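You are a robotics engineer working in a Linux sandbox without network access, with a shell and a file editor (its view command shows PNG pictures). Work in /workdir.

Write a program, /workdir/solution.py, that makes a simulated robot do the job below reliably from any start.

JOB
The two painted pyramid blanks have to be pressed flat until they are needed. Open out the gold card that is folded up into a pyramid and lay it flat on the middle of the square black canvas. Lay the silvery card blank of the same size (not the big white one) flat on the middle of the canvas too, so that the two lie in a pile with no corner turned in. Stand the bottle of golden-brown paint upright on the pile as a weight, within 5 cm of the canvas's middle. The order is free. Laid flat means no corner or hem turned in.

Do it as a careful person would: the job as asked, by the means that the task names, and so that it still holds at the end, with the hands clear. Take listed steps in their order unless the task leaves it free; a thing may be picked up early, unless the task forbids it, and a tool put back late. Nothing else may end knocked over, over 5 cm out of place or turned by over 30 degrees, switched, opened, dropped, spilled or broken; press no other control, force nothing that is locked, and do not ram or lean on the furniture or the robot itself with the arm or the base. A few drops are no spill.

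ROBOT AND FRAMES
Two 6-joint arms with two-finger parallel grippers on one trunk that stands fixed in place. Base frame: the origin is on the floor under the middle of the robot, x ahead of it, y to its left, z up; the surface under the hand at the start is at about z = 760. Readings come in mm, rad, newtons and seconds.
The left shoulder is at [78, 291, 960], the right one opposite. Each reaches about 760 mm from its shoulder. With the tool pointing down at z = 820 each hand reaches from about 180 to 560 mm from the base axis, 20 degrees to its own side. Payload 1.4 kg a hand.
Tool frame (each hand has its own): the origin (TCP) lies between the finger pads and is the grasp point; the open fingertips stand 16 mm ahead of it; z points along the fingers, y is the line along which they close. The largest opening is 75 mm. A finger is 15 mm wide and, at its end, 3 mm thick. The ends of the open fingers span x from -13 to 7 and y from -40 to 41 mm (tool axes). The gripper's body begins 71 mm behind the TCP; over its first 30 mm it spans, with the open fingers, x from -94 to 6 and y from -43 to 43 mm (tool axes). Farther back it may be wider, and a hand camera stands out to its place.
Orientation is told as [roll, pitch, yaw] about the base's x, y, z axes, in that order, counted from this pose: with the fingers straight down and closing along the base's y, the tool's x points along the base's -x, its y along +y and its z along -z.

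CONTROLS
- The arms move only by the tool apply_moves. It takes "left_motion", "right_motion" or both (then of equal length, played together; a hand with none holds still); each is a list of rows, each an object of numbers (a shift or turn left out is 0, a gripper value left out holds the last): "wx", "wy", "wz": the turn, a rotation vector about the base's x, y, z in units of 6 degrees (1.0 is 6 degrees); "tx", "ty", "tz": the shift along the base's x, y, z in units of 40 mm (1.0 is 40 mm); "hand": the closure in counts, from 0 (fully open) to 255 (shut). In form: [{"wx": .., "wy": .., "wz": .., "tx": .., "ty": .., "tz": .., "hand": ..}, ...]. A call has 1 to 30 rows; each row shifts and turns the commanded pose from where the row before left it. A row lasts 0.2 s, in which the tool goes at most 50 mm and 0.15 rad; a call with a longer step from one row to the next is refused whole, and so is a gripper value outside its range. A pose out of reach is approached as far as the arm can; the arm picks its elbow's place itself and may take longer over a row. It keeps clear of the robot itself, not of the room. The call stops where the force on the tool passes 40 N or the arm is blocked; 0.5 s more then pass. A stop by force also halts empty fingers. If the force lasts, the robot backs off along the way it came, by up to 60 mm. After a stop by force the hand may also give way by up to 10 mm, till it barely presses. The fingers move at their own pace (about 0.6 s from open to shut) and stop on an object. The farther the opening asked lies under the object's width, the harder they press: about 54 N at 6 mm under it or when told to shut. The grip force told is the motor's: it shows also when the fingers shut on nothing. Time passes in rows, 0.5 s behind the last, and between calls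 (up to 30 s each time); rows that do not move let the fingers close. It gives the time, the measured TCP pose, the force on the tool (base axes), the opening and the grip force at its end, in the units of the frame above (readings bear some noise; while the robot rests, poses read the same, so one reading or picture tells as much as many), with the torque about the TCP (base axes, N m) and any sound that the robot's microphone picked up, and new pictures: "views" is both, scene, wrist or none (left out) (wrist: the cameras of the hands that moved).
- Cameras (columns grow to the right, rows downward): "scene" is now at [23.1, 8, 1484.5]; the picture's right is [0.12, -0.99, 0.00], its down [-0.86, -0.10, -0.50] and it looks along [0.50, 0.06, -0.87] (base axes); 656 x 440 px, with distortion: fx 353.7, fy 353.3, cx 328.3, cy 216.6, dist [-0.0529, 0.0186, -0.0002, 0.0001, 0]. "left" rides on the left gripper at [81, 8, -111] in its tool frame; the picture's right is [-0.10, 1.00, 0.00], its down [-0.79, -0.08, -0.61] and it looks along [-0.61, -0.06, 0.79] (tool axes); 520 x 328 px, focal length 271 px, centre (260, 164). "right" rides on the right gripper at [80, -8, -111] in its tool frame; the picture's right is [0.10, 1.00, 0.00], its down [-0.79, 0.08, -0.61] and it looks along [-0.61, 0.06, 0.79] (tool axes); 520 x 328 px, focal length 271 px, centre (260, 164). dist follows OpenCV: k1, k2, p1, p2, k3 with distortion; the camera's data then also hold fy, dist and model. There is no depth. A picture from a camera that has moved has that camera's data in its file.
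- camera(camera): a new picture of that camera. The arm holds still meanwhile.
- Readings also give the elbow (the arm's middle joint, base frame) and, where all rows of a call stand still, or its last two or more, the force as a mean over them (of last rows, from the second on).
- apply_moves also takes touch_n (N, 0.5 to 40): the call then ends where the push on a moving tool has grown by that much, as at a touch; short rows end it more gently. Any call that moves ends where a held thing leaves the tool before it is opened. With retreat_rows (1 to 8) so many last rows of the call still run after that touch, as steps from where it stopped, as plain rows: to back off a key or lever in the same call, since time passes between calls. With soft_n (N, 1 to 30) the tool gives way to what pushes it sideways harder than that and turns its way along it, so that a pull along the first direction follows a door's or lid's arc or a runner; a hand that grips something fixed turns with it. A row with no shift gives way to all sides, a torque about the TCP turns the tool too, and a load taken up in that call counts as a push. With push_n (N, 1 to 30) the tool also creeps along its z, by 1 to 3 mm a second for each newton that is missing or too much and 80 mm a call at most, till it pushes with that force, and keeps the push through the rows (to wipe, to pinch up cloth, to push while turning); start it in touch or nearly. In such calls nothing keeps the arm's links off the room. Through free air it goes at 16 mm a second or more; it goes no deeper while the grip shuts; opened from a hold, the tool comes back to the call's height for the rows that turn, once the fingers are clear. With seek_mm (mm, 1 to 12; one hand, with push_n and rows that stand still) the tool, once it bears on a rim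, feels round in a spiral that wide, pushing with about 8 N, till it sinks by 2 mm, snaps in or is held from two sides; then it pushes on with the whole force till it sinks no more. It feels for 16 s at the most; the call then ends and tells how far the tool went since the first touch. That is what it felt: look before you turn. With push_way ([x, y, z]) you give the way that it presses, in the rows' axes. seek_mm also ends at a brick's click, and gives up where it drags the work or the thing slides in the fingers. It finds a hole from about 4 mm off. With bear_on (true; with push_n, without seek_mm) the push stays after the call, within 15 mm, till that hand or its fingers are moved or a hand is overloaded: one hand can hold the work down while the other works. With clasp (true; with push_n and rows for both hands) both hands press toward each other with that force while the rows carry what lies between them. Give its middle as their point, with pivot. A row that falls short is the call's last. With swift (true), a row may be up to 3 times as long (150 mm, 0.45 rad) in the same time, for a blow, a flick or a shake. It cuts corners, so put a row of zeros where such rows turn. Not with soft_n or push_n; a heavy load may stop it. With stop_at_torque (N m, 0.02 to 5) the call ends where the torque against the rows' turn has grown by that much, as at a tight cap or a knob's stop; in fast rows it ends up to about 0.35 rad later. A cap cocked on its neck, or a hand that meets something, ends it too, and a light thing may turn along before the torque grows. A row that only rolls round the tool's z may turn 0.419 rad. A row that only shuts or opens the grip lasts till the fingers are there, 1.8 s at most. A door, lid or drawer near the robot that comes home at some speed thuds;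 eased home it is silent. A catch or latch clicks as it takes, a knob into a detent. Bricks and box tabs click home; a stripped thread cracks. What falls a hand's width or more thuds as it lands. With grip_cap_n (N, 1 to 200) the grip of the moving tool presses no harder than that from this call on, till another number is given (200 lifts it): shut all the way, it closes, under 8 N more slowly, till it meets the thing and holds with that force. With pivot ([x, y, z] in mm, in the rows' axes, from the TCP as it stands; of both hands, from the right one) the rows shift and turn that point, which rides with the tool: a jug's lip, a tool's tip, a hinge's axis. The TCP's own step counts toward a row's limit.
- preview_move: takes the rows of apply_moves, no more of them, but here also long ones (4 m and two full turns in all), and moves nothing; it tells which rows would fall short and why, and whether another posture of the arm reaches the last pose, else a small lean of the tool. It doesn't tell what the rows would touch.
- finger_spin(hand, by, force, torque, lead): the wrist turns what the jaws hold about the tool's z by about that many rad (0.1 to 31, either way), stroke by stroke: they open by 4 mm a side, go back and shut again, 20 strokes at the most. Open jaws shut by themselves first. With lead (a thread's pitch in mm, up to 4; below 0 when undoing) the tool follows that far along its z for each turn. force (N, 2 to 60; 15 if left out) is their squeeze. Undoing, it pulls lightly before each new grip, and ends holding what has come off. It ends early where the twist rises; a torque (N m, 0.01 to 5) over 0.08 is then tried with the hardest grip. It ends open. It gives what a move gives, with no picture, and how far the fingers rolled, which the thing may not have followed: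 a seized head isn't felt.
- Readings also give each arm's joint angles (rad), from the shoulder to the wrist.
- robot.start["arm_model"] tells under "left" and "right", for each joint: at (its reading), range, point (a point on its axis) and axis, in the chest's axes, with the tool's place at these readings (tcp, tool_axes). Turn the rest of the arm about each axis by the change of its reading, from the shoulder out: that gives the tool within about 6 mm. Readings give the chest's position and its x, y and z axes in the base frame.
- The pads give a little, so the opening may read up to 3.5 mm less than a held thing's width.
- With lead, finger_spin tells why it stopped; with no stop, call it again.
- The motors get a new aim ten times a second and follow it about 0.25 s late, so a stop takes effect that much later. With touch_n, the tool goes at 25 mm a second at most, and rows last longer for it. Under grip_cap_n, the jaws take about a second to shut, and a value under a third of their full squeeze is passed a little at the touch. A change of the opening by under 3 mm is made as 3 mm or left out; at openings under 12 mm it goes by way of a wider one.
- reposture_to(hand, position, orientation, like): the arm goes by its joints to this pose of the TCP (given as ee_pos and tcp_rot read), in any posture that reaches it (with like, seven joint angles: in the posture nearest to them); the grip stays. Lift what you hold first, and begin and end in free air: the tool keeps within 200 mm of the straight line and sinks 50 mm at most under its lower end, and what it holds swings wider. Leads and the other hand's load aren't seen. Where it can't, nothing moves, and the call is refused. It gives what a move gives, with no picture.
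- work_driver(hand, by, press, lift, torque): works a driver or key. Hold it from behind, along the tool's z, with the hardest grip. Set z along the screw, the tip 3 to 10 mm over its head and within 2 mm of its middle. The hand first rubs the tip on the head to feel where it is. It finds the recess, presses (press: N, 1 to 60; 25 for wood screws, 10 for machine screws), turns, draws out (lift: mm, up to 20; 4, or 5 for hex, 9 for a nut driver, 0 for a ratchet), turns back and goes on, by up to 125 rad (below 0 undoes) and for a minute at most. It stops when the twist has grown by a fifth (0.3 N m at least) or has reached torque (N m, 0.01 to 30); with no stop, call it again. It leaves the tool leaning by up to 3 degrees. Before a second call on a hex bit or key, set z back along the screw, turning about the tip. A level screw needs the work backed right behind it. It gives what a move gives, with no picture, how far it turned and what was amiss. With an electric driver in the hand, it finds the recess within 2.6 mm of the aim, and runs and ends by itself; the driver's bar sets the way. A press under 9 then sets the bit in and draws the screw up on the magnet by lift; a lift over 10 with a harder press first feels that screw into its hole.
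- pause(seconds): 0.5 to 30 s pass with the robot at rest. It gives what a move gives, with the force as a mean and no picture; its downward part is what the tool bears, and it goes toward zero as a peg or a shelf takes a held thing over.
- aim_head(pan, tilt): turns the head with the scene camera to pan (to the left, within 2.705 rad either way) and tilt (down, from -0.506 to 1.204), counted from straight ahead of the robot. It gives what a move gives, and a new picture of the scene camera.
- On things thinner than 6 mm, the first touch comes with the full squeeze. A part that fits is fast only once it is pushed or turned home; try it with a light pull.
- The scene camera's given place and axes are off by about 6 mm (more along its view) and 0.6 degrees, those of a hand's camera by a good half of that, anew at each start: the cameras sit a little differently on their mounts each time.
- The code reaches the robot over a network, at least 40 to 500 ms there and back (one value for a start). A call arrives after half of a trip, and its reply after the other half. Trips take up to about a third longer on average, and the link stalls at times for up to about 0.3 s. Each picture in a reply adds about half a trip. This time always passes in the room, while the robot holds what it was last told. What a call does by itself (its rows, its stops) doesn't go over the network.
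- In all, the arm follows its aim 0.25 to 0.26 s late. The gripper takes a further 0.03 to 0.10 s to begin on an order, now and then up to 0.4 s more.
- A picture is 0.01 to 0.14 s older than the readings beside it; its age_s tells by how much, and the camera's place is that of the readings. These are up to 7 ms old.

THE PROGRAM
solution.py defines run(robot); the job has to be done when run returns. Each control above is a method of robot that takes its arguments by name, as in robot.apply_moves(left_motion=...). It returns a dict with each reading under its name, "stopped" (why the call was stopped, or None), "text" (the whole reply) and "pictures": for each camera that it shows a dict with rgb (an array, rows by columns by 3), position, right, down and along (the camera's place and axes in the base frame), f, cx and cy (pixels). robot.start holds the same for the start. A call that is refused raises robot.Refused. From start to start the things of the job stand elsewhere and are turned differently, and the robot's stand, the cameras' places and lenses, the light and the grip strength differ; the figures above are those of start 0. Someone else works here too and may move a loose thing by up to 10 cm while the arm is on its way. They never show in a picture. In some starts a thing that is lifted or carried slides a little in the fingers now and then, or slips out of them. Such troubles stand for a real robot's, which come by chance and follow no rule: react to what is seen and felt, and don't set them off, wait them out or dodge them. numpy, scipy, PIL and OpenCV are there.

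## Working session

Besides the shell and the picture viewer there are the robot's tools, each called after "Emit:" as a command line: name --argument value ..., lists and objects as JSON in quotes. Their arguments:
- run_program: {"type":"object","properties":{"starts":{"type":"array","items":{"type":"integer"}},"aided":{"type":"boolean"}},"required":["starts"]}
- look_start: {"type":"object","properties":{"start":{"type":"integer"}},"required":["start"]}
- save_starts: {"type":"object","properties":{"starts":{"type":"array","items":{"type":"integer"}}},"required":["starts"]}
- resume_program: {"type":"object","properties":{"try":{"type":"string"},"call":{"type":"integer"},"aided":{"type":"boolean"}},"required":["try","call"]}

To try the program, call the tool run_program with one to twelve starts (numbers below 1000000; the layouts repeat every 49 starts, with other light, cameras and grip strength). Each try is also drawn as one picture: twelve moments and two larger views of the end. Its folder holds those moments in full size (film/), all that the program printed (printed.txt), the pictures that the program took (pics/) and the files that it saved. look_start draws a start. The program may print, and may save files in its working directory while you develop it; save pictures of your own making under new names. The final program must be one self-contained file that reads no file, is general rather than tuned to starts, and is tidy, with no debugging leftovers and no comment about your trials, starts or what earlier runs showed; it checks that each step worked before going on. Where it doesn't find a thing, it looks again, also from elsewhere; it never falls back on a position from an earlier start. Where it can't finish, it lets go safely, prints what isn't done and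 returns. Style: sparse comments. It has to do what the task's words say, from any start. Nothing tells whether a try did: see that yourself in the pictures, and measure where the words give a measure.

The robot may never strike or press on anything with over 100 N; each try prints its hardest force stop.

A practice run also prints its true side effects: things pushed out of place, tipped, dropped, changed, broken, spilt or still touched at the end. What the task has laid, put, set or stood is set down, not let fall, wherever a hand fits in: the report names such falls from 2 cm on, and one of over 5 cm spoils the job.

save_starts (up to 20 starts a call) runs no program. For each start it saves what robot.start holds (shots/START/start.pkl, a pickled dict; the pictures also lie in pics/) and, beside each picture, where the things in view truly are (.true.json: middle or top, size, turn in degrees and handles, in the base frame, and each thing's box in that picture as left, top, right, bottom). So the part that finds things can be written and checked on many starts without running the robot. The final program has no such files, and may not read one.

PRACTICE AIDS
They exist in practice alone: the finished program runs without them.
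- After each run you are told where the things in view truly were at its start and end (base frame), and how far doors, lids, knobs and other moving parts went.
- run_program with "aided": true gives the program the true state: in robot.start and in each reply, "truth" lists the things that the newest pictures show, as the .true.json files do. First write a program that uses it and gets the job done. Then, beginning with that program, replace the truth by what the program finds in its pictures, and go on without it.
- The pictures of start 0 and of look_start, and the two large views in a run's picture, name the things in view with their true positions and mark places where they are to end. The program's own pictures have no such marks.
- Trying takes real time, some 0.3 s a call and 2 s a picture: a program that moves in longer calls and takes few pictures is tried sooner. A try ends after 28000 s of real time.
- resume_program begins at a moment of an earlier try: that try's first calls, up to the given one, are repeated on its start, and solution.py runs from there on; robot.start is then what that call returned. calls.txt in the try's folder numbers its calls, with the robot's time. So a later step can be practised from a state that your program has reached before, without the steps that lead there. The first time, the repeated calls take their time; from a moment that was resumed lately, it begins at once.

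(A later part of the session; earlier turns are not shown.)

Emit:
run_program --starts '[169,170,171,172,173,174,175,176,177,178,179,180]'

```text
start 169: the program ran to its end; ended at 263 s after 147 calls; force stops 0; side effects: none; picture: runs/056_start169/film.png
truly, at the start (base frame, mm): folded gold pyramid middle [676.0, 142.0, 792.0], its own corners [[553.0, 150.0, 767.0], [553.0, 141.0, 767.0], [739.0, 32.0, 762.0], [745.0, 248.0, 762.0]], 73% lying open; middle of the canvas top [291.0, 23.0, 775.0], turned 120.0 degrees; top silver blank middle [622.0, 139.0, 764.0], its own corners [[724.0, 1.0, 764.0], [778.0, 210.0, 761.0], [565.0, 264.0, 767.0], [508.0, 59.0, 766.0]], 100% lying open; gold paint bottle middle [389.0, -265.0, 807.0], turned -115.0 degrees; black canvas panel middle [291.0, 23.0, 768.0], turned 120.0 degrees; gold paint cap middle [389.0, -265.0, 849.0], turned -115.0 degrees; big white pyramid blank middle [514.0, 436.0, 761.0], its own corners [[375.0, 594.0, 762.0], [311.0, 334.0, 761.0], [606.0, 286.0, 764.0], [648.0, 545.0, 765.0]], 100% lying open; dial middle [240.0, -470.0, 808.0], turned to 0.0 degrees (shut 0.0, open 355.0)
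truly, at the end (base frame, mm): folded gold pyramid middle [281.0, 25.0, 777.0], its own corners [[119.0, -18.0, 777.0], [296.0, -142.0, 779.0], [419.0, 34.0, 780.0], [243.0, 158.0, 782.0]], 100% lying open; middle of the canvas top [291.0, 23.0, 775.0], turned 120.0 degrees; top silver blank middle [276.0, 19.0, 776.0], its own corners [[447.0, 24.0, 777.0], [306.0, 188.0, 778.0], [141.0, 43.0, 778.0], [276.0, -121.0, 779.0]], 100% lying open; gold paint bottle middle [278.0, 16.0, 824.0], turned -66.0 degrees; small spray bottle trigger middle [271.0, -649.0, 940.0], turned to -0.0 degrees (shut 0.0, open 20.0); dial middle [240.0, -470.0, 808.0], turned to 0.0 degrees (shut 0.0, open 355.0); small spray bottle middle [260.0, -620.0, 872.0], turned 110.0 degrees; kitchen timer middle [240.0, -470.0, 777.0], turned 100.0 degrees; brush rinsing jar middle [400.0, -500.0, 807.0], turned 90.0 degrees; big white pyramid blank middle [514.0, 436.0, 761.0], its own corners [[375.0, 594.0, 762.0], [311.0, 334.0, 761.0], [606.0, 286.0, 764.0], [648.0, 545.0, 765.0]], 100% lying open; sponge middle [500.0, -610.0, 775.0]; dish of gold paint middle [540.0, -380.0, 774.0], turned 90.0 degrees; dish of white glue middle [465.0, 725.0, 774.0], turned 90.0 degrees
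truly, parts that move: dial turns from 0 (shut) to 355 (open) degrees: 0 at the start, 0 to 0 on the way, 0 at the end; small spray bottle trigger turns from 0 (shut) to 20 (open) degrees: -0 at the start, -0 to -0 on the way, -0 at the end
Done.

start 170: the program ran to its end; ended at 274 s after 134 calls; force stops 0; side effects: none; picture: runs/056_start170/film.png
truly, at the start (base frame, mm): folded gold pyramid middle [676.0, 92.0, 792.0], its own corners [[553.0, 100.0, 767.0], [553.0, 91.0, 767.0], [739.0, -18.0, 762.0], [745.0, 198.0, 762.0]], 73% lying open; middle of the canvas top [293.0, 40.0, 775.0], turned 165.0 degrees; top silver blank middle [622.0, 89.0, 764.0], its own corners [[724.0, -49.0, 764.0], [778.0, 160.0, 761.0], [565.0, 213.0, 767.0], [508.0, 9.0, 766.0]], 100% lying open; gold paint bottle middle [392.0, -249.0, 807.0], turned -87.0 degrees; black canvas panel middle [293.0, 40.0, 768.0], turned 165.0 degrees; gold paint cap middle [392.0, -249.0, 849.0], turned -87.0 degrees; big white pyramid blank middle [514.0, 386.0, 761.0], its own corners [[376.0, 544.0, 762.0], [311.0, 284.0, 761.0], [606.0, 236.0, 764.0], [648.0, 495.0, 765.0]], 100% lying open
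truly, at the end (base frame, mm): folded gold pyramid middle [295.0, 41.0, 777.0], its own corners [[160.0, -58.0, 776.0], [369.0, -110.0, 778.0], [420.0, 99.0, 782.0], [212.0, 151.0, 781.0]], 100% lying open; middle of the canvas top [293.0, 40.0, 775.0], turned 165.0 degrees; top silver blank middle [289.0, 42.0, 777.0], its own corners [[452.0, 95.0, 777.0], [270.0, 212.0, 778.0], [153.0, 27.0, 778.0], [329.0, -92.0, 779.0]], 100% lying open; gold paint bottle middle [288.0, 46.0, 824.0], turned -40.0 degrees; dial middle [240.0, -520.0, 808.0], turned to 0.0 degrees (shut 0.0, open 355.0); kitchen timer middle [240.0, -520.0, 777.0], turned 100.0 degrees; small spray bottle middle [260.0, -670.0, 872.0], turned 110.0 degrees; brush rinsing jar middle [400.0, -550.0, 807.0], turned 90.0 degrees; dish of gold paint middle [540.0, -430.0, 774.0], turned 90.0 degrees; big white pyramid blank middle [514.0, 386.0, 761.0], its own corners [[376.0, 544.0, 762.0], [311.0, 284.0, 761.0], [606.0, 236.0, 764.0], [648.0, 495.0, 765.0]], 100% lying open; dish of white glue middle [465.0, 675.0, 774.0], turned 90.0 degrees; sponge middle [500.0, -660.0, 775.0]
truly, parts that move: dial turns from 0 (shut) to 355 (open) degrees: 0 at the start, 0 to 0 on the way, 0 at the end
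Done.

start 171: the program ran to its end; ended at 213 s after 113 calls; force stops 0; side effects: none; picture: runs/056_start171/film.png
truly, at the start (base frame, mm): folded gold pyramid middle [676.0, 92.0, 792.0], its own corners [[553.0, 100.0, 767.0], [553.0, 91.0, 767.0], [739.0, -18.0, 762.0], [745.0, 198.0, 762.0]], 73% lying open; middle of the canvas top [285.0, -6.0, 775.0], turned -19.0 degrees; top silver blank middle [622.0, 89.0, 764.0], its own corners [[724.0, -49.0, 764.0], [778.0, 160.0, 761.0], [565.0, 214.0, 767.0], [508.0, 9.0, 766.0]], 100% lying open; gold paint bottle middle [522.0, -220.0, 807.0], turned -176.0 degrees; black canvas panel middle [285.0, -6.0, 768.0], turned -19.0 degrees; gold paint cap middle [522.0, -220.0, 849.0], turned -176.0 degrees; dial middle [240.0, -520.0, 808.0], turned to 0.0 degrees (shut 0.0, open 355.0); dish of gold paint middle [540.0, -430.0, 774.0], turned 90.0 degrees
truly, at the end (base frame, mm): folded gold pyramid middle [278.0, -11.0, 777.0], its own corners [[118.0, -62.0, 777.0], [301.0, -177.0, 779.0], [415.0, 5.0, 781.0], [233.0, 120.0, 781.0]], 100% lying open; middle of the canvas top [285.0, -6.0, 775.0], turned -19.0 degrees; top silver blank middle [274.0, -14.0, 777.0], its own corners [[445.0, -6.0, 777.0], [301.0, 155.0, 778.0], [139.0, 7.0, 778.0], [278.0, -154.0, 779.0]], 100% lying open; gold paint bottle middle [269.0, -2.0, 824.0], turned -132.0 degrees; dial middle [240.0, -520.0, 808.0], turned to 0.0 degrees (shut 0.0, open 355.0); small spray bottle middle [260.0, -670.0, 872.0], turned 110.0 degrees; kitchen timer middle [240.0, -520.0, 777.0], turned 100.0 degrees; brush rinsing jar middle [400.0, -550.0, 807.0], turned 90.0 degrees; big white pyramid blank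 middle [514.0, 386.0, 761.0], its own corners [[375.0, 544.0, 762.0], [311.0, 284.0, 761.0], [606.0, 236.0, 764.0], [648.0, 495.0, 765.0]], 100% lying open; dish of gold paint middle [540.0, -430.0, 774.0], turned 90.0 degrees; dish of white glue middle [465.0, 675.0, 774.0], turned 90.0 degrees; sponge middle [500.0, -660.0, 775.0]
truly, parts that move: dial turns from 0 (shut) to 355 (open) degrees: 0 at the start, 0 to 0 on the way, 0 at the end; small spray bottle trigger turns from 0 (shut) to 20 (open) degrees: -0 at the start, -0 to -0 on the way, -0 at the end
Done.

start 172: the program ran to its end; ended at 274 s after 175 calls; force stops 0; side effects: none; picture: runs/056_start172/film.png
truly, at the start (base frame, mm): folded gold pyramid middle [726.0, 192.0, 789.0], its own corners [[602.0, 202.0, 762.0], [601.0, 189.0, 763.0], [789.0, 82.0, 760.0], [795.0, 298.0, 760.0]], 75% lying open; middle of the canvas top [367.0, 32.0, 775.0], turned -115.0 degrees; top silver blank middle [672.0, 189.0, 761.0], its own corners [[774.0, 51.0, 761.0], [828.0, 260.0, 760.0], [615.0, 314.0, 763.0], [557.0, 109.0, 763.0]], 100% lying open; gold paint bottle middle [727.0, -221.0, 807.0], turned -138.0 degrees; black canvas panel middle [367.0, 32.0, 768.0], turned -115.0 degrees; dial middle [290.0, -420.0, 808.0], turned to 0.0 degrees (shut 0.0, open 355.0); kitchen timer middle [290.0, -420.0, 777.0], turned 100.0 degrees; brush rinsing jar middle [450.0, -450.0, 807.0], turned 90.0 degrees
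truly, at the end (base frame, mm): folded gold pyramid middle [368.0, 16.0, 777.0], its own corners [[216.0, -55.0, 776.0], [412.0, -146.0, 778.0], [502.0, 49.0, 782.0], [307.0, 140.0, 781.0]], 100% lying open; middle of the canvas top [367.0, 32.0, 775.0], turned -115.0 degrees; top silver blank middle [362.0, 14.0, 777.0], its own corners [[531.0, 41.0, 777.0], [370.0, 185.0, 778.0], [225.0, 20.0, 778.0], [381.0, -125.0, 779.0]], 100% lying open; gold paint bottle middle [356.0, 8.0, 824.0], turned -114.0 degrees; small spray bottle middle [310.0, -570.0, 872.0], turned 110.0 degrees; dial middle [290.0, -420.0, 808.0], turned to 0.0 degrees (shut 0.0, open 355.0); kitchen timer middle [290.0, -420.0, 777.0], turned 100.0 degrees; brush rinsing jar middle [450.0, -450.0, 807.0], turned 90.0 degrees; sponge middle [550.0, -560.0, 775.0]; big white pyramid blank middle [564.0, 486.0, 761.0], its own corners [[425.0, 644.0, 762.0], [361.0, 384.0, 761.0], [656.0, 336.0, 764.0], [698.0, 595.0, 765.0]], 100% lying open; dish of gold paint middle [590.0, -330.0, 774.0], turned 90.0 degrees
truly, parts that move: dial turns from 0 (shut) to 355 (open) degrees: 0 at the start, 0 to 0 on the way, 0 at the end
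Trouble: the bottle was not brought all the way
Done.

start 173: the program ran to its end; ended at 253 s after 129 calls; force stops 0; side effects: none; picture: runs/056_start173/film.png
truly, at the start (base frame, mm): folded gold pyramid middle [726.0, 192.0, 792.0], its own corners [[603.0, 200.0, 767.0], [603.0, 191.0, 767.0], [789.0, 82.0, 762.0], [795.0, 298.0, 762.0]], 73% lying open; middle of the canvas top [339.0, -18.0, 775.0], turned -7.0 degrees; top silver blank middle [672.0, 189.0, 764.0], its own corners [[774.0, 51.0, 764.0], [828.0, 260.0, 761.0], [615.0, 314.0, 767.0], [558.0, 109.0, 766.0]], 100% lying open; gold paint bottle middle [591.0, -220.0, 807.0], turned 99.0 degrees; black canvas panel middle [339.0, -18.0, 768.0], turned -7.0 degrees; gold paint cap middle [591.0, -220.0, 849.0], turned 99.0 degrees; dial middle [290.0, -420.0, 808.0], turned to 0.0 degrees (shut 0.0, open 355.0); kitchen timer middle [290.0, -420.0, 777.0], turned 100.0 degrees
truly, at the end (base frame, mm): folded gold pyramid middle [357.0, -23.0, 777.0], its own corners [[248.0, -150.0, 776.0], [464.0, -153.0, 777.0], [466.0, 62.0, 782.0], [251.0, 65.0, 782.0]], 100% lying open; middle of the canvas top [339.0, -18.0, 775.0], turned -7.0 degrees; top silver blank middle [341.0, -22.0, 777.0], its own corners [[511.0, -7.0, 777.0], [361.0, 148.0, 778.0], [204.0, -6.0, 778.0], [349.0, -162.0, 780.0]], 100% lying open; gold paint bottle middle [342.0, -31.0, 824.0], turned 134.0 degrees; small spray bottle middle [310.0, -570.0, 872.0], turned 110.0 degrees; dial middle [290.0, -420.0, 808.0], turned to 0.0 degrees (shut 0.0, open 355.0); kitchen timer middle [290.0, -420.0, 777.0], turned 100.0 degrees; brush rinsing jar middle [450.0, -450.0, 807.0],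 turned 90.0 degrees; sponge middle [550.0, -560.0, 775.0]; big white pyramid blank middle [564.0, 486.0, 761.0], its own corners [[425.0, 644.0, 762.0], [361.0, 384.0, 761.0], [656.0, 336.0, 764.0], [698.0, 595.0, 765.0]], 100% lying open
truly, parts that move: dial turns from 0 (shut) to 355 (open) degrees: 0 at the start, 0 to 0 on the way, 0 at the end
Done.

start 174: the program ran to its end; ended at 198 s after 119 calls; force stops 0; side effects: none; picture: runs/056_start174/film.png
truly, at the start (base frame, mm): folded gold pyramid middle [726.0, 142.0, 792.0], its own corners [[603.0, 150.0, 767.0], [603.0, 141.0, 767.0], [789.0, 32.0, 762.0], [795.0, 248.0, 762.0]], 73% lying open; middle of the canvas top [387.0, 55.0, 775.0], turned -179.0 degrees; top silver blank middle [672.0, 139.0, 764.0], its own corners [[774.0, 1.0, 764.0], [828.0, 210.0, 761.0], [615.0, 264.0, 767.0], [558.0, 59.0, 766.0]], 100% lying open; gold paint bottle middle [749.0, -196.0, 807.0], turned 7.0 degrees; black canvas panel middle [387.0, 55.0, 768.0], turned -179.0 degrees; dial middle [290.0, -470.0, 808.0], turned to 0.0 degrees (shut 0.0, open 355.0); kitchen timer middle [290.0, -470.0, 777.0], turned 100.0 degrees; dish of gold paint middle [590.0, -380.0, 774.0], turned 90.0 degrees; brush rinsing jar middle [450.0, -500.0, 807.0], turned 90.0 degrees; big white pyramid blank middle [564.0, 436.0, 761.0], its own corners [[425.0, 594.0, 762.0], [361.0, 334.0, 761.0], [656.0, 286.0, 764.0], [698.0, 545.0, 765.0]], 100% lying open
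truly, at the end (base frame, mm): folded gold pyramid middle [401.0, 60.0, 778.0], its own corners [[236.0, 89.0, 778.0], [344.0, -98.0, 779.0], [530.0, 10.0, 782.0], [423.0, 196.0, 782.0]], 100% lying open; middle of the canvas top [387.0, 55.0, 775.0], turned -179.0 degrees; top silver blank middle [388.0, 55.0, 776.0], its own corners [[549.0, -6.0, 777.0], [480.0, 200.0, 777.0], [272.0, 128.0, 778.0], [336.0, -75.0, 779.0]], 100% lying open; gold paint bottle middle [375.0, 55.0, 824.0], turned 62.0 degrees; small spray bottle trigger middle [321.0, -649.0, 940.0], turned to -0.0 degrees (shut 0.0, open 20.0); dial middle [290.0, -470.0, 808.0], turned to 0.0 degrees (shut 0.0, open 355.0); small spray bottle middle [310.0, -620.0, 872.0], turned 110.0 degrees; kitchen timer middle [290.0, -470.0, 777.0], turned 100.0 degrees; brush rinsing jar middle [450.0, -500.0, 807.0], turned 90.0 degrees; big white pyramid blank middle [564.0, 436.0, 761.0], its own corners [[425.0, 594.0, 762.0], [361.0, 334.0, 761.0], [656.0, 286.0, 764.0], [698.0, 545.0, 765.0]], 100% lying open; sponge middle [550.0, -610.0, 775.0]; dish of gold paint middle [590.0, -380.0, 774.0], turned 90.0 degrees
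truly, parts that move: dial turns from 0 (shut) to 355 (open) degrees: 0 at the start, 0 to 0 on the way, 0 at the end; small spray bottle trigger turns from 0 (shut) to 20 (open) degrees: -0 at the start, -0 to -0 on the way, -0 at the end
Done.

start 175: the program ran to its end; ended at 210 s after 118 calls; force stops 0; side effects: none; picture: runs/056_start175/film.png
truly, at the start (base frame, mm): folded gold pyramid middle [726.0, 142.0, 792.0], its own corners [[603.0, 150.0, 767.0], [603.0, 141.0, 767.0], [789.0, 32.0, 762.0], [795.0, 248.0, 762.0]], 73% lying open; middle of the canvas top [343.0, 76.0, 775.0], turned 149.0 degrees; top silver blank middle [672.0, 139.0, 764.0], its own corners [[774.0, 1.0, 764.0], [828.0, 210.0, 761.0], [615.0, 264.0, 767.0], [558.0, 59.0, 766.0]], 100% lying open; black canvas panel middle [343.0, 76.0, 768.0], turned 149.0 degrees; dial middle [290.0, -470.0, 808.0], turned to 0.0 degrees (shut 0.0, open 355.0); kitchen timer middle [290.0, -470.0, 777.0], turned 100.0 degrees
truly, at the end (base frame, mm): folded gold pyramid middle [357.0, 86.0, 778.0], its own corners [[201.0, 23.0, 777.0], [392.0, -78.0, 778.0], [492.0, 112.0, 783.0], [302.0, 213.0, 781.0]], 100% lying open; middle of the canvas top [343.0, 76.0, 775.0], turned 149.0 degrees; top silver blank middle [349.0, 80.0, 777.0], its own corners [[520.0, 97.0, 777.0], [367.0, 251.0, 778.0], [213.0, 94.0, 778.0], [360.0, -60.0, 779.0]], 100% lying open; gold paint bottle middle [334.0, 73.0, 824.0], turned 116.0 degrees; small spray bottle trigger middle [321.0, -649.0, 940.0], turned to -0.0 degrees (shut 0.0, open 20.0); dial middle [290.0, -470.0, 808.0], turned to 0.0 degrees (shut 0.0, open 355.0); small spray bottle middle [310.0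, -620.0, 872.0], turned 110.0 degrees; kitchen timer middle [290.0, -470.0, 777.0], turned 100.0 degrees; brush rinsing jar middle [450.0, -500.0, 807.0], turned 90.0 degrees; sponge middle [550.0, -610.0, 775.0]; big white pyramid blank middle [564.0, 436.0, 761.0], its own corners [[425.0, 594.0, 762.0], [361.0, 334.0, 761.0], [656.0, 286.0, 764.0], [698.0, 545.0, 765.0]], 100% lying open; dish of gold paint middle [590.0, -380.0, 774.0], turned 90.0 degrees; gold paint cap middle [334.0, 73.0, 866.0], turned 116.0 degrees
truly, parts that move: dial turns from 0 (shut) to 355 (open) degrees: 0 at the start, 0 to 0 on the way, 0 at the end; small spray bottle trigger turns from 0 (shut) to 20 (open) degrees: -0 at the start, -0 to -0 on the way, -0 at the end
Done.

start 176: the program ran to its end; ended at 227 s after 127 calls; force stops 0; side effects: none; picture: runs/056_start176/film.png
truly, at the start (base frame, mm): folded gold pyramid middle [726.0, 192.0, 792.0], its own corners [[603.0, 200.0, 767.0], [603.0, 191.0, 767.0], [789.0, 82.0, 762.0], [795.0, 298.0, 762.0]], 73% lying open; middle of the canvas top [387.0, 130.0, 775.0], turned -103.0 degrees; top silver blank middle [672.0, 189.0, 764.0], its own corners [[774.0, 51.0, 764.0], [828.0, 260.0, 761.0], [615.0, 314.0, 767.0], [558.0, 109.0, 766.0]], 100% lying open; gold paint bottle middle [740.0, -156.0, 807.0], turned -29.0 degrees; black canvas panel middle [387.0, 130.0, 768.0], turned -103.0 degrees; dial middle [290.0, -420.0, 808.0], turned to 0.0 degrees (shut 0.0, open 355.0); big white pyramid blank middle [564.0, 486.0, 761.0], its own corners [[425.0, 644.0, 762.0], [361.0, 384.0, 761.0], [656.0, 336.0, 764.0], [698.0, 595.0, 765.0]], 100% lying open; kitchen timer middle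 [290.0, -420.0, 777.0], turned 100.0 degrees
truly, at the end (base frame, mm): folded gold pyramid middle [392.0, 130.0, 777.0], its own corners [[269.0, 16.0, 776.0], [483.0, -11.0, 778.0], [510.0, 203.0, 781.0], [297.0, 230.0, 781.0]], 100% lying open; middle of the canvas top [387.0, 130.0, 775.0], turned -103.0 degrees; top silver blank middle [385.0, 124.0, 777.0], its own corners [[551.0, 169.0, 777.0], [375.0, 295.0, 778.0], [248.0, 116.0, 778.0], [419.0, -12.0, 780.0]], 100% lying open; gold paint bottle middle [387.0, 119.0, 824.0], turned 10.0 degrees; small spray bottle middle [310.0, -570.0, 872.0], turned 110.0 degrees; dial middle [290.0, -420.0, 808.0], turned to 0.0 degrees (shut 0.0, open 355.0); kitchen timer middle [290.0, -420.0, 777.0], turned 100.0 degrees; brush rinsing jar middle [450.0, -450.0, 807.0], turned 90.0 degrees; sponge middle [550.0, -560.0, 775.0]; gold paint cap middle [387.0, 119.0, 866.0], turned 10.0 degrees; big white pyramid blank middle [564.0, 486.0, 761.0], its own corners [[425.0, 644.0, 762.0], [361.0, 384.0, 761.0], [656.0, 336.0, 764.0], [698.0, 595.0, 765.0]], 100% lying open
truly, parts that move: dial turns from 0 (shut) to 355 (open) degrees: 0 at the start, 0 to 0 on the way, 0 at the end
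Done.

start 177: the program ran to its end; ended at 250 s after 124 calls; force stops 0; side effects: none; picture: runs/056_start177/film.png
truly, at the start (base frame, mm): folded gold pyramid middle [726.0, 42.0, 792.0], its own corners [[603.0, 50.0, 767.0], [603.0, 41.0, 767.0], [789.0, -68.0, 762.0], [795.0, 148.0, 762.0]], 73% lying open; middle of the canvas top [351.0, 2.0, 775.0], turned -29.0 degrees; top silver blank middle [672.0, 39.0, 764.0], its own corners [[774.0, -99.0, 764.0], [828.0, 110.0, 761.0], [615.0, 164.0, 767.0], [558.0, -41.0, 766.0]], 100% lying open; gold paint bottle middle [582.0, -251.0, 807.0], turned 47.0 degrees; black canvas panel middle [351.0, 2.0, 768.0], turned -29.0 degrees; gold paint cap middle [582.0, -251.0, 849.0], turned 47.0 degrees; dial middle [290.0, -570.0, 808.0], turned to 0.0 degrees (shut 0.0, open 355.0)
truly, at the end (base frame, mm): folded gold pyramid middle [345.0, 14.0, 778.0], its own corners [[179.0, -15.0, 780.0], [344.0, -154.0, 780.0], [483.0, 10.0, 781.0], [318.0, 149.0, 782.0]], 100% lying open; middle of the canvas top [351.0, 2.0, 775.0], turned -29.0 degrees; top silver blank middle [349.0, -8.0, 777.0], its own corners [[520.0, 4.0, 777.0], [372.0, 162.0, 777.0], [213.0, 11.0, 778.0], [355.0, -148.0, 779.0]], 100% lying open; gold paint bottle middle [339.0, -3.0, 824.0], turned 89.0 degrees; dial middle [290.0, -570.0, 808.0], turned to 0.0 degrees (shut 0.0, open 355.0); kitchen timer middle [290.0, -570.0, 777.0], turned 100.0 degrees; small spray bottle middle [310.0, -720.0, 872.0], turned 110.0 degrees; brush rinsing jar middle [450.0, -600.0, 807.0], turned 90.0 degrees; dish of white glue middle [515.0, 625.0, 774.0], turned 90.0 degrees; dish of gold paint middle [590.0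, -480.0, 774.0], turned 90.0 degrees; big white pyramid blank middle [564.0, 336.0, 761.0], its own corners [[425.0, 494.0, 762.0], [361.0, 234.0, 761.0], [656.0, 186.0, 764.0], [698.0, 445.0, 765.0]], 100% lying open; tape rail middle [405.0, 770.0, 785.0], turned 90.0 degrees
truly, parts that move: dial turns from 0 (shut) to 355 (open) degrees: 0 at the start, 0 to 0 on the way, 0 at the end
Done.

start 178: the program ran to its end; ended at 260 s after 139 calls; force stops 0; side effects: none; picture: runs/056_start178/film.png
truly, at the start (base frame, mm): folded gold pyramid middle [676.0, 92.0, 792.0], its own corners [[553.0, 100.0, 767.0], [553.0, 91.0, 767.0], [739.0, -18.0, 762.0], [745.0, 198.0, 762.0]], 73% lying open; middle of the canvas top [276.0, 74.0, 775.0], turned 77.0 degrees; top silver blank middle [622.0, 89.0, 764.0], its own corners [[724.0, -49.0, 764.0], [778.0, 160.0, 761.0], [565.0, 213.0, 767.0], [508.0, 9.0, 766.0]], 100% lying open; gold paint bottle middle [410.0, -191.0, 807.0], turned 68.0 degrees; gold paint cap middle [410.0, -191.0, 849.0], turned 68.0 degrees; black canvas panel middle [276.0, 74.0, 768.0], turned 77.0 degrees; big white pyramid blank middle [514.0, 386.0, 761.0], its own corners [[376.0, 544.0, 762.0], [311.0, 284.0, 761.0], [606.0, 236.0, 764.0], [648.0, 495.0, 765.0]], 100% lying open
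truly, at the end (base frame, mm): folded gold pyramid middle [252.0, 82.0, 777.0], its own corners [[95.0, 22.0, 780.0], [283.0, -83.0, 780.0], [389.0, 104.0, 780.0], [201.0, 210.0, 781.0]], 100% lying open; middle of the canvas top [276.0, 74.0, 775.0], turned 77.0 degrees; top silver blank middle [262.0, 64.0, 777.0], its own corners [[424.0, 122.0, 777.0], [238.0, 234.0, 777.0], [126.0, 45.0, 778.0], [306.0, -69.0, 779.0]], 100% lying open; gold paint bottle middle [261.0, 79.0, 824.0], turned 116.0 degrees; small spray bottle trigger middle [270.0, -699.0, 940.0], turned to -0.0 degrees (shut 0.0, open 20.0); dial middle [240.0, -520.0, 808.0], turned to 0.0 degrees (shut 0.0, open 355.0); small spray bottle middle [260.0, -670.0, 872.0], turned 110.0 degrees; kitchen timer middle [240.0, -520.0, 777.0], turned 100.0 degrees; brush rinsing jar middle [400.0, -550.0, 807.0], turned 90.0 degrees; big white pyramid blank middle [514.0, 386.0, 761.0], its own corners [[376.0, 544.0, 762.0], [311.0, 284.0, 761.0], [606.0, 236.0, 764.0], [648.0, 495.0, 765.0]], 100% lying open; dish of white glue middle [465.0, 675.0, 774.0], turned 90.0 degrees; dish of gold paint middle [540.0, -430.0, 774.0], turned 90.0 degrees; sponge middle [500.0, -660.0, 775.0]; gold paint cap middle [261.0, 79.0, 866.0], turned 116.0 degrees
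truly, parts that move: dial turns from 0 (shut) to 355 (open) degrees: 0 at the start, 0 to 0 on the way, 0 at the end; small spray bottle trigger turns from 0 (shut) to 20 (open) degrees: -0 at the start, -0 to -0 on the way, -0 at the end
Done.

start 179: the program ran to its end; ended at 193 s after 113 calls; force stops 0; side effects: none; picture: runs/056_start179/film.png
truly, at the start (base frame, mm): folded gold pyramid middle [726.0, 142.0, 792.0], its own corners [[603.0, 150.0, 767.0], [603.0, 141.0, 767.0], [789.0, 32.0, 762.0], [795.0, 248.0, 762.0]], 73% lying open; middle of the canvas top [361.0, -39.0, 775.0], turned 105.0 degrees; top silver blank middle [672.0, 139.0, 764.0], its own corners [[774.0, 1.0, 764.0], [828.0, 210.0, 761.0], [615.0, 264.0, 767.0], [558.0, 59.0, 766.0]], 100% lying open; gold paint bottle middle [622.0, -183.0, 807.0], turned -152.0 degrees; black canvas panel middle [361.0, -39.0, 768.0], turned 105.0 degrees; gold paint cap middle [622.0, -183.0, 849.0], turned -152.0 degrees; dial middle [290.0, -470.0, 808.0], turned to 0.0 degrees (shut 0.0, open 355.0); kitchen timer middle [290.0, -470.0, 777.0], turned 100.0 degrees; brush rinsing jar middle [450.0, -500.0, 807.0], turned 90.0 degrees; dish of gold paint middle [590.0, -380.0, 774.0], turned 90.0 degrees
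truly, at the end (base frame, mm): folded gold pyramid middle [359.0, -31.0, 778.0], its own corners [[191.0, -19.0, 779.0], [318.0, -194.0, 780.0], [492.0, -68.0, 782.0], [366.0, 107.0, 781.0]], 100% lying open; middle of the canvas top [361.0, -39.0, 775.0], turned 105.0 degrees; top silver blank middle [352.0, -40.0, 777.0], its own corners [[519.0, -77.0, 777.0], [422.0, 116.0, 777.0], [226.0, 16.0, 778.0], [318.0, -176.0, 779.0]], 100% lying open; gold paint bottle middle [350.0, -30.0, 824.0], turned -122.0 degrees; small spray bottle trigger middle [321.0, -649.0, 940.0], turned to -0.0 degrees (shut 0.0, open 20.0); dial middle [290.0, -470.0, 808.0], turned to 0.0 degrees (shut 0.0, open 355.0); small spray bottle middle [310.0, -620.0, 872.0], turned 110.0 degrees; kitchen timer middle [290.0, -470.0, 777.0], turned 100.0 degrees; brush rinsing jar middle [450.0, -500.0, 807.0], turned 90.0 degrees; big white pyramid blank middle [564.0, 436.0, 761.0], its own corners [[425.0, 594.0, 762.0], [361.0, 334.0, 761.0], [656.0, 286.0, 764.0], [698.0, 545.0, 765.0]], 100% lying open; sponge middle [550.0, -610.0, 775.0]; dish of gold paint middle [590.0, -380.0, 774.0], turned 90.0 degrees
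truly, parts that move: dial turns from 0 (shut) to 355 (open) degrees: 0 at the start, 0 to 0 on the way, 0 at the end; small spray bottle trigger turns from 0 (shut) to 20 (open) degrees: -0 at the start, -0 to -0 on the way, -0 at the end
Done.

start 180: the program ran to its end; ended at 248 s after 138 calls; force stops 0; side effects: none; picture: runs/056_start180/film.png
truly, at the start (base frame, mm): folded gold pyramid middle [676.0, 92.0, 792.0], its own corners [[553.0, 100.0, 767.0], [553.0, 91.0, 767.0], [739.0, -18.0, 762.0], [745.0, 198.0, 762.0]], 73% lying open; middle of the canvas top [296.0, 40.0, 775.0], turned 17.0 degrees; top silver blank middle [622.0, 89.0, 764.0], its own corners [[724.0, -49.0, 764.0], [778.0, 160.0, 761.0], [565.0, 213.0, 767.0], [508.0, 9.0, 766.0]], 100% lying open; gold paint bottle middle [464.0, -186.0, 807.0], turned 70.0 degrees; black canvas panel middle [296.0, 40.0, 768.0], turned 17.0 degrees; gold paint cap middle [464.0, -186.0, 849.0], turned 70.0 degrees; big white pyramid blank middle [514.0, 386.0, 761.0], its own corners [[376.0, 544.0, 762.0], [311.0, 284.0, 761.0], [606.0, 236.0, 764.0], [648.0, 495.0, 765.0]], 100% lying open
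truly, at the end (base frame, mm): folded gold pyramid middle [303.0, 52.0, 778.0], its own corners [[143.0, -2.0, 780.0], [327.0, -115.0, 779.0], [440.0, 69.0, 781.0], [256.0, 182.0, 782.0]], 100% lying open; middle of the canvas top [296.0, 40.0, 775.0], turned 17.0 degrees; top silver blank middle [291.0, 30.0, 777.0], its own corners [[460.0, 59.0, 777.0], [296.0, 202.0, 777.0], [154.0, 35.0, 779.0], [311.0, -108.0, 779.0]], 100% lying open; gold paint bottle middle [298.0, 36.0, 824.0], turned 109.0 degrees; dial middle [240.0, -520.0, 808.0], turned to 0.0 degrees (shut 0.0, open 355.0); small spray bottle trigger middle [270.0, -699.0, 940.0], turned to -0.0 degrees (shut 0.0, open 20.0); kitchen timer middle [240.0, -520.0, 777.0], turned 100.0 degrees; small spray bottle middle [260.0, -670.0, 872.0], turned 110.0 degrees; brush rinsing jar middle [400.0, -550.0, 807.0], turned 90.0 degrees; dish of gold paint middle [540.0, -430.0, 774.0], turned 90.0 degrees; dish of white glue middle [465.0, 675.0, 774.0], turned 90.0 degrees; big white pyramid blank middle [514.0, 386.0, 761.0], its own corners [[376.0, 544.0, 762.0], [311.0, 284.0, 761.0], [606.0, 236.0, 764.0], [648.0, 495.0, 765.0]], 100% lying open; sponge middle [500.0, -660.0, 775.0]
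truly, parts that move: dial turns from 0 (shut) to 355 (open) degrees: 0 at the start, 0 to 0 on the way, 0 at the end; small spray bottle trigger turns from 0 (shut) to 20 (open) degrees: -0 at the start, -0 to -0 on the way, -0 at the end
Done.
```

```bash
cd /workdir; sed -n 100,175p runs/056_start172/calls.txt | cut -c1-200 | awk 'NF>4 || /camera|aim/' ; ls runs/056_start172/pics | tail -50 | tr '\n' ' '; ls runs/056_start172/film | tr '\n' ' '
```

```text
103 161.6 s aim_head
104 161.8 s camera
136 213.3 s aim_head
137 213.4 s camera
174 273.9 s aim_head
175 274.1 s camera
072_scene.json 072_scene.png 078_scene.json 078_scene.png 079_scene.json 079_scene.png 080_left.json 080_left.png 095_scene.json 095_scene.png 096_scene.json 096_scene.png 097_right.json 097_right.png 107_left.json 107_left.png 123_scene.json 123_scene.png 124_scene.json 124_scene.png 125_left.json 125_left.png 137_right.json 137_right.png 140_right.json 140_right.png 142_right.json 142_right.png 144_right.json 144_right.png 152_right.json 152_right.png 160_scene.json 160_scene.png 161_scene.json 161_scene.png 162_left.json 162_left.png 174_right.json 174_right.png 176_right.json 176_right.png 179_right.json 179_right.png 181_right.json 181_right.png 202_scene.json 202_scene.png 203_scene.json 203_scene.png 00_0s.png 01_26s.png 02_48s.png 03_70s.png 04_89s.png 05_107s.png 06_124s.png 07_151s.png 08_171s.png 09_213s.png 10_253s.png 11_274s.png 
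```

View /workdir/runs/056_start172/film.png

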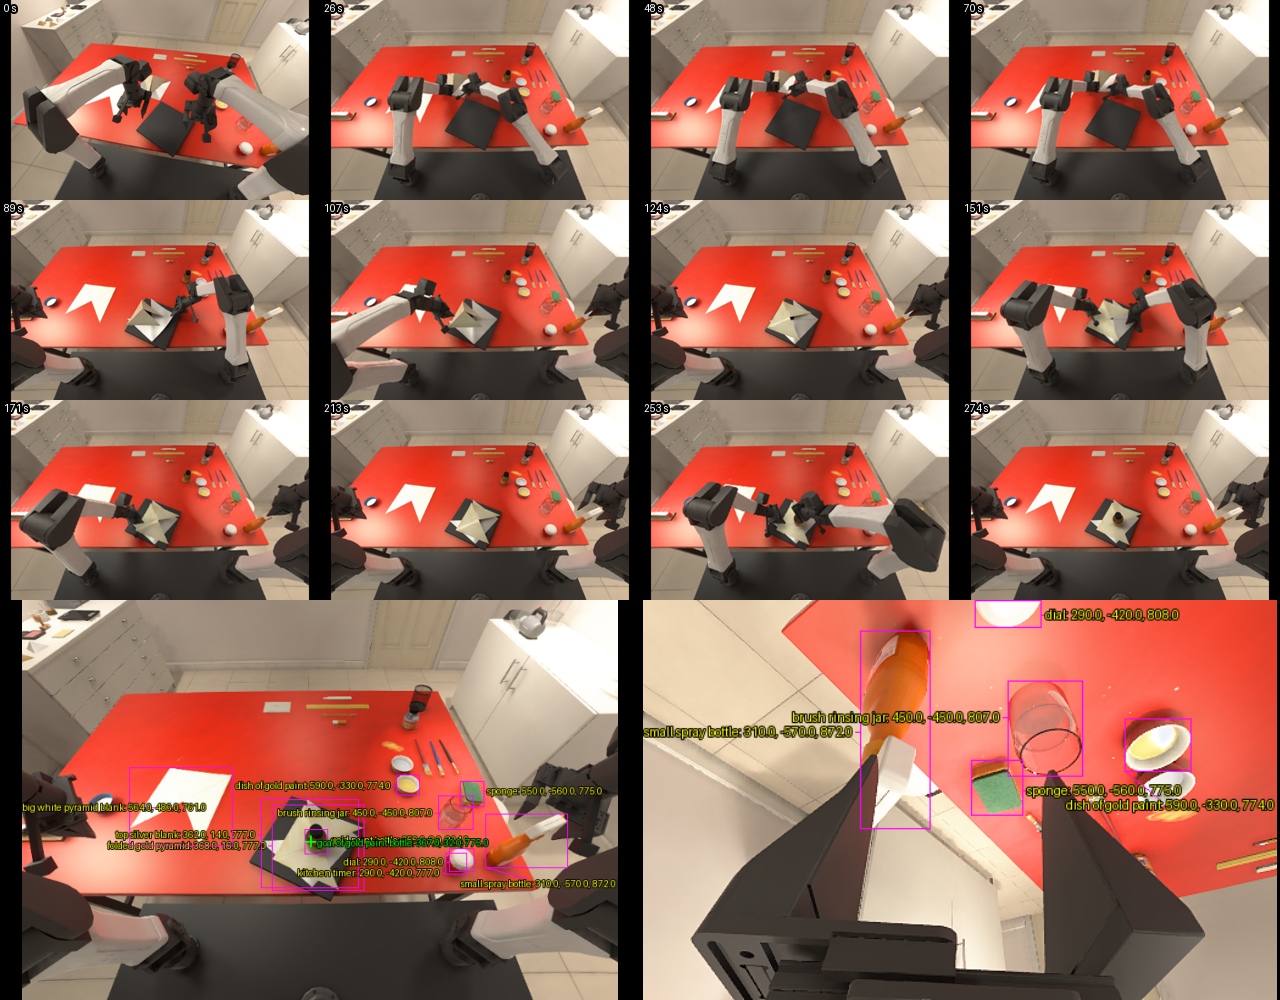

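Emit:
run_program --starts '[181,182,183,184,185]'

```text
start 181: the program ran to its end; ended at 206 s after 128 calls; force stops 0; side effects: none; picture: runs/057_start181/film.png
truly, at the start (base frame, mm): folded gold pyramid middle [726.0, 142.0, 792.0], its own corners [[603.0, 150.0, 767.0], [603.0, 141.0, 767.0], [789.0, 32.0, 762.0], [795.0, 248.0, 762.0]], 73% lying open; middle of the canvas top [399.0, 41.0, 775.0], turned -4.0 degrees; top silver blank middle [672.0, 139.0, 764.0], its own corners [[774.0, 1.0, 764.0], [828.0, 210.0, 761.0], [615.0, 264.0, 767.0], [558.0, 59.0, 766.0]], 100% lying open; gold paint bottle middle [619.0, -212.0, 807.0], turned -139.0 degrees; black canvas panel middle [399.0, 41.0, 768.0], turned -4.0 degrees; gold paint cap middle [619.0, -212.0, 849.0], turned -139.0 degrees; dial middle [290.0, -470.0, 808.0], turned to 0.0 degrees (shut 0.0, open 355.0); kitchen timer middle [290.0, -470.0, 777.0], turned 100.0 degrees
truly, at the end (base frame, mm): folded gold pyramid middle [403.0, 62.0, 778.0], its own corners [[251.0, 135.0, 780.0], [305.0, -74.0, 780.0], [513.0, -20.0, 781.0], [460.0, 188.0, 781.0]], 100% lying open; middle of the canvas top [399.0, 41.0, 775.0], turned -4.0 degrees; top silver blank middle [383.0, 46.0, 777.0], its own corners [[525.0, -50.0, 777.0], [506.0, 165.0, 777.0], [288.0, 144.0, 778.0], [302.0, -68.0, 780.0]], 100% lying open; gold paint bottle middle [385.0, 58.0, 824.0], turned -102.0 degrees; small spray bottle trigger middle [321.0, -649.0, 940.0], turned to -0.0 degrees (shut 0.0, open 20.0); dial middle [290.0, -470.0, 808.0], turned to 0.0 degrees (shut 0.0, open 355.0); small spray bottle middle [310.0, -620.0, 872.0], turned 110.0 degrees; kitchen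 timer middle [290.0, -470.0, 777.0], turned 100.0 degrees; brush rinsing jar middle [450.0, -500.0, 807.0], turned 90.0 degrees; big white pyramid blank middle [564.0, 436.0, 761.0], its own corners [[425.0, 594.0, 762.0], [361.0, 334.0, 761.0], [656.0, 286.0, 764.0], [698.0, 545.0, 765.0]], 100% lying open; sponge middle [550.0, -610.0, 775.0]; dish of gold paint middle [590.0, -380.0, 774.0], turned 90.0 degrees
truly, parts that move: dial turns from 0 (shut) to 355 (open) degrees: 0 at the start, 0 to 0 on the way, 0 at the end; small spray bottle trigger turns from 0 (shut) to 20 (open) degrees: -0 at the start, -0 to -0 on the way, -0 at the end
Done.

start 182: the program ran to its end; ended at 242 s after 132 calls; force stops 0; side effects: none; picture: runs/057_start182/film.png
truly, at the start (base frame, mm): folded gold pyramid middle [726.0, 192.0, 792.0], its own corners [[603.0, 200.0, 767.0], [603.0, 191.0, 767.0], [789.0, 82.0, 762.0], [795.0, 298.0, 762.0]], 73% lying open; middle of the canvas top [376.0, 106.0, 775.0], turned 15.0 degrees; top silver blank middle [672.0, 189.0, 764.0], its own corners [[774.0, 51.0, 764.0], [828.0, 260.0, 761.0], [615.0, 314.0, 767.0], [558.0, 109.0, 766.0]], 100% lying open; gold paint bottle middle [523.0, -167.0, 807.0], turned -68.0 degrees; black canvas panel middle [376.0, 106.0, 768.0], turned 15.0 degrees; gold paint cap middle [523.0, -167.0, 849.0], turned -68.0 degrees; dial middle [290.0, -420.0, 808.0], turned to 0.0 degrees (shut 0.0, open 355.0); kitchen timer middle [290.0, -420.0, 777.0], turned 100.0 degrees
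truly, at the end (base frame, mm): folded gold pyramid middle [378.0, 108.0, 778.0], its own corners [[210.0, 124.0, 777.0], [333.0, -54.0, 778.0], [510.0, 69.0, 783.0], [388.0, 246.0, 781.0]], 100% lying open; middle of the canvas top [376.0, 106.0, 775.0], turned 15.0 degrees; top silver blank middle [371.0, 104.0, 777.0], its own corners [[529.0, 37.0, 777.0], [469.0, 245.0, 778.0], [258.0, 182.0, 778.0], [313.0, -23.0, 779.0]], 100% lying open; gold paint bottle middle [355.0, 115.0, 824.0], turned -30.0 degrees; small spray bottle trigger middle [321.0, -599.0, 940.0], turned to -0.0 degrees (shut 0.0, open 20.0); small spray bottle middle [310.0, -570.0, 872.0], turned 110.0 degrees; dial middle [290.0, -420.0, 808.0], turned to 0.0 degrees (shut 0.0, open 355.0); kitchen timer middle [290.0, -420.0, 777.0], turned 100.0 degrees; brush rinsing jar middle [450.0, -450.0, 807.0], turned 90.0 degrees; gold paint cap middle [355.0, 114.0, 866.0], turned -30.0 degrees; sponge middle [550.0, -560.0, 775.0]; big white pyramid blank middle [564.0, 486.0, 761.0], its own corners [[425.0, 644.0, 762.0], [361.0, 384.0, 761.0], [656.0, 336.0, 764.0], [698.0, 595.0, 765.0]], 100% lying open
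truly, parts that move: dial turns from 0 (shut) to 355 (open) degrees: 0 at the start, 0 to 0 on the way, 0 at the end; small spray bottle trigger turns from 0 (shut) to 20 (open) degrees: -0 at the start, -0 to -0 on the way, -0 at the end
Done.

start 183: the program ran to its end; ended at 251 s after 127 calls; force stops 0; side effects: none; picture: runs/057_start183/film.png
truly, at the start (base frame, mm): folded gold pyramid middle [726.0, 42.0, 792.0], its own corners [[603.0, 50.0, 767.0], [603.0, 41.0, 767.0], [789.0, -68.0, 762.0], [795.0, 148.0, 762.0]], 73% lying open; middle of the canvas top [355.0, 28.0, 775.0], turned -91.0 degrees; top silver blank middle [672.0, 39.0, 764.0], its own corners [[774.0, -99.0, 764.0], [828.0, 110.0, 761.0], [615.0, 164.0, 767.0], [558.0, -41.0, 766.0]], 100% lying open; gold paint bottle middle [628.0, -379.0, 807.0], turned 157.0 degrees; black canvas panel middle [355.0, 28.0, 768.0], turned -91.0 degrees; big white pyramid blank middle [564.0, 336.0, 761.0], its own corners [[425.0, 494.0, 762.0], [361.0, 234.0, 761.0], [656.0, 186.0, 764.0], [698.0, 445.0, 765.0]], 100% lying open; gold paint cap middle [628.0, -379.0, 849.0], turned 157.0 degrees
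truly, at the end (base frame, mm): folded gold pyramid middle [358.0, 49.0, 778.0], its own corners [[190.0, 57.0, 780.0], [320.0, -115.0, 780.0], [492.0, 15.0, 782.0], [362.0, 186.0, 781.0]], 100% lying open; middle of the canvas top [355.0, 28.0, 775.0], turned -91.0 degrees; top silver blank middle [357.0, 35.0, 776.0], its own corners [[527.0, 15.0, 777.0], [411.0, 197.0, 778.0], [227.0, 78.0, 778.0], [338.0, -104.0, 779.0]], 100% lying open; gold paint bottle middle [342.0, 43.0, 824.0], turned -145.0 degrees; dial middle [290.0, -570.0, 808.0], turned to 0.0 degrees (shut 0.0, open 355.0); kitchen timer middle [290.0, -570.0, 777.0], turned 100.0 degrees; small spray bottle middle [310.0, -720.0, 872.0], turned 110.0 degrees; brush rinsing jar middle [450.0, -600.0, 807.0], turned 90.0 degrees; dish of white glue middle [515.0, 625.0, 774.0], turned 90.0 degrees; tape rail middle [405.0, 770.0, 785.0], turned 90.0 degrees; big white pyramid blank middle [564.0, 336.0, 761.0], its own corners [[425.0, 494.0, 762.0], [361.0, 234.0, 761.0], [656.0, 186.0, 764.0], [698.0, 445.0, 765.0]], 100% lying open; dish of gold paint middle [590.0, -480.0, 774.0], turned 90.0 degrees
truly, parts that move: dial turns from 0 (shut) to 355 (open) degrees: 0 at the start, 0 to 0 on the way, 0 at the end; small spray bottle trigger turns from 0 (shut) to 20 (open) degrees: -0 at the start, -0 to -0 on the way, -0 at the end
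Trouble: a pose is out of reach
Done.

start 184: the program ran to its end; ended at 238 s after 131 calls; force stops 0; side effects: none; picture: runs/057_start184/film.png
truly, at the start (base frame, mm): folded gold pyramid middle [726.0, 142.0, 792.0], its own corners [[603.0, 150.0, 767.0], [603.0, 141.0, 767.0], [789.0, 32.0, 762.0], [795.0, 248.0, 762.0]], 73% lying open; middle of the canvas top [369.0, 81.0, 775.0], turned -33.0 degrees; top silver blank middle [672.0, 139.0, 764.0], its own corners [[774.0, 1.0, 764.0], [828.0, 210.0, 761.0], [615.0, 263.0, 767.0], [558.0, 59.0, 766.0]], 100% lying open; gold paint bottle middle [756.0, -197.0, 807.0], turned -9.0 degrees; black canvas panel middle [369.0, 81.0, 768.0], turned -33.0 degrees; dial middle [290.0, -470.0, 808.0], turned to 0.0 degrees (shut 0.0, open 355.0)
truly, at the end (base frame, mm): folded gold pyramid middle [365.0, 81.0, 778.0], its own corners [[199.0, 53.0, 780.0], [364.0, -87.0, 779.0], [503.0, 78.0, 780.0], [338.0, 217.0, 781.0]], 100% lying open; middle of the canvas top [369.0, 81.0, 775.0], turned -33.0 degrees; top silver blank middle [364.0, 71.0, 776.0], its own corners [[531.0, 109.0, 777.0], [361.0, 243.0, 777.0], [227.0, 69.0, 778.0], [391.0, -66.0, 779.0]], 100% lying open; gold paint bottle middle [380.0, 64.0, 824.0], turned 34.0 degrees; small spray bottle trigger middle [320.0, -649.0, 940.0], turned to -0.0 degrees (shut 0.0, open 20.0); dial middle [290.0, -470.0, 808.0], turned to 0.0 degrees (shut 0.0, open 355.0); small spray bottle middle [310.0, -620.0, 872.0], turned 110.0 degrees; kitchen timer middle [290.0, -470.0, 777.0], turned 100.0 degrees; brush rinsing jar middle [450.0, -500.0, 807.0], turned 90.0 degrees; sponge middle [550.0, -610.0, 775.0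]; big white pyramid blank middle [564.0, 436.0, 761.0], its own corners [[426.0, 594.0, 762.0], [361.0, 334.0, 761.0], [656.0, 286.0, 764.0], [698.0, 545.0, 765.0]], 100% lying open; dish of gold paint middle [590.0, -380.0, 774.0], turned 90.0 degrees
truly, parts that move: dial turns from 0 (shut) to 355 (open) degrees: 0 at the start, 0 to 0 on the way, 0 at the end; small spray bottle trigger turns from 0 (shut) to 20 (open) degrees: -0 at the start, -0 to -0 on the way, -0 at the end
Done.

start 185: the program ran to its end; ended at 273 s after 146 calls; force stops 0; side effects: none; picture: runs/057_start185/film.png
truly, at the start (base frame, mm): folded gold pyramid middle [726.0, 142.0, 792.0], its own corners [[603.0, 150.0, 767.0], [603.0, 141.0, 767.0], [789.0, 32.0, 762.0], [795.0, 248.0, 762.0]], 73% lying open; middle of the canvas top [355.0, -23.0, 775.0], turned -129.0 degrees; top silver blank middle [672.0, 139.0, 764.0], its own corners [[774.0, 1.0, 764.0], [828.0, 210.0, 761.0], [615.0, 264.0, 767.0], [558.0, 59.0, 766.0]], 100% lying open; gold paint bottle middle [622.0, -122.0, 807.0], turned -72.0 degrees; black canvas panel middle [355.0, -23.0, 768.0], turned -129.0 degrees; dial middle [290.0, -470.0, 808.0], turned to 0.0 degrees (shut 0.0, open 355.0); kitchen timer middle [290.0, -470.0, 777.0], turned 100.0 degrees
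truly, at the end (base frame, mm): folded gold pyramid middle [368.0, -24.0, 777.0], its own corners [[208.0, -74.0, 777.0], [389.0, -191.0, 778.0], [506.0, -11.0, 782.0], [325.0, 107.0, 781.0]], 100% lying open; middle of the canvas top [355.0, -23.0, 775.0], turned -129.0 degrees; top silver blank middle [358.0, -29.0, 777.0], its own corners [[529.0, -24.0, 777.0], [388.0, 140.0, 778.0], [223.0, -5.0, 778.0], [359.0, -169.0, 779.0]], 100% lying open; gold paint bottle middle [355.0, -31.0, 824.0], turned -45.0 degrees; small spray bottle trigger middle [321.0, -649.0, 940.0], turned to -0.0 degrees (shut 0.0, open 20.0); dial middle [290.0, -470.0, 808.0], turned to 0.0 degrees (shut 0.0, open 355.0); small spray bottle middle [310.0, -620.0, 872.0], turned 110.0 degrees; kitchen timer middle [290.0, -470.0, 777.0], turned 100.0 degrees; brush rinsing jar middle [450.0, -500.0, 807.0], turned 90.0 degrees; big white pyramid blank middle [564.0, 436.0, 761.0], its own corners [[425.0, 594.0, 762.0], [361.0, 334.0, 761.0], [656.0, 286.0, 764.0], [698.0, 545.0, 765.0]], 100% lying open; sponge middle [550.0, -610.0, 775.0]; dish of gold paint middle [590.0, -380.0, 774.0], turned 90.0 degrees
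truly, parts that move: dial turns from 0 (shut) to 355 (open) degrees: 0 at the start, 0 to 0 on the way, 0 at the end; small spray bottle trigger turns from 0 (shut) to 20 (open) degrees: -0 at the start, -0 to -0 on the way, -0 at the end
Trouble: the bottle was not brought all the way
Done.
```

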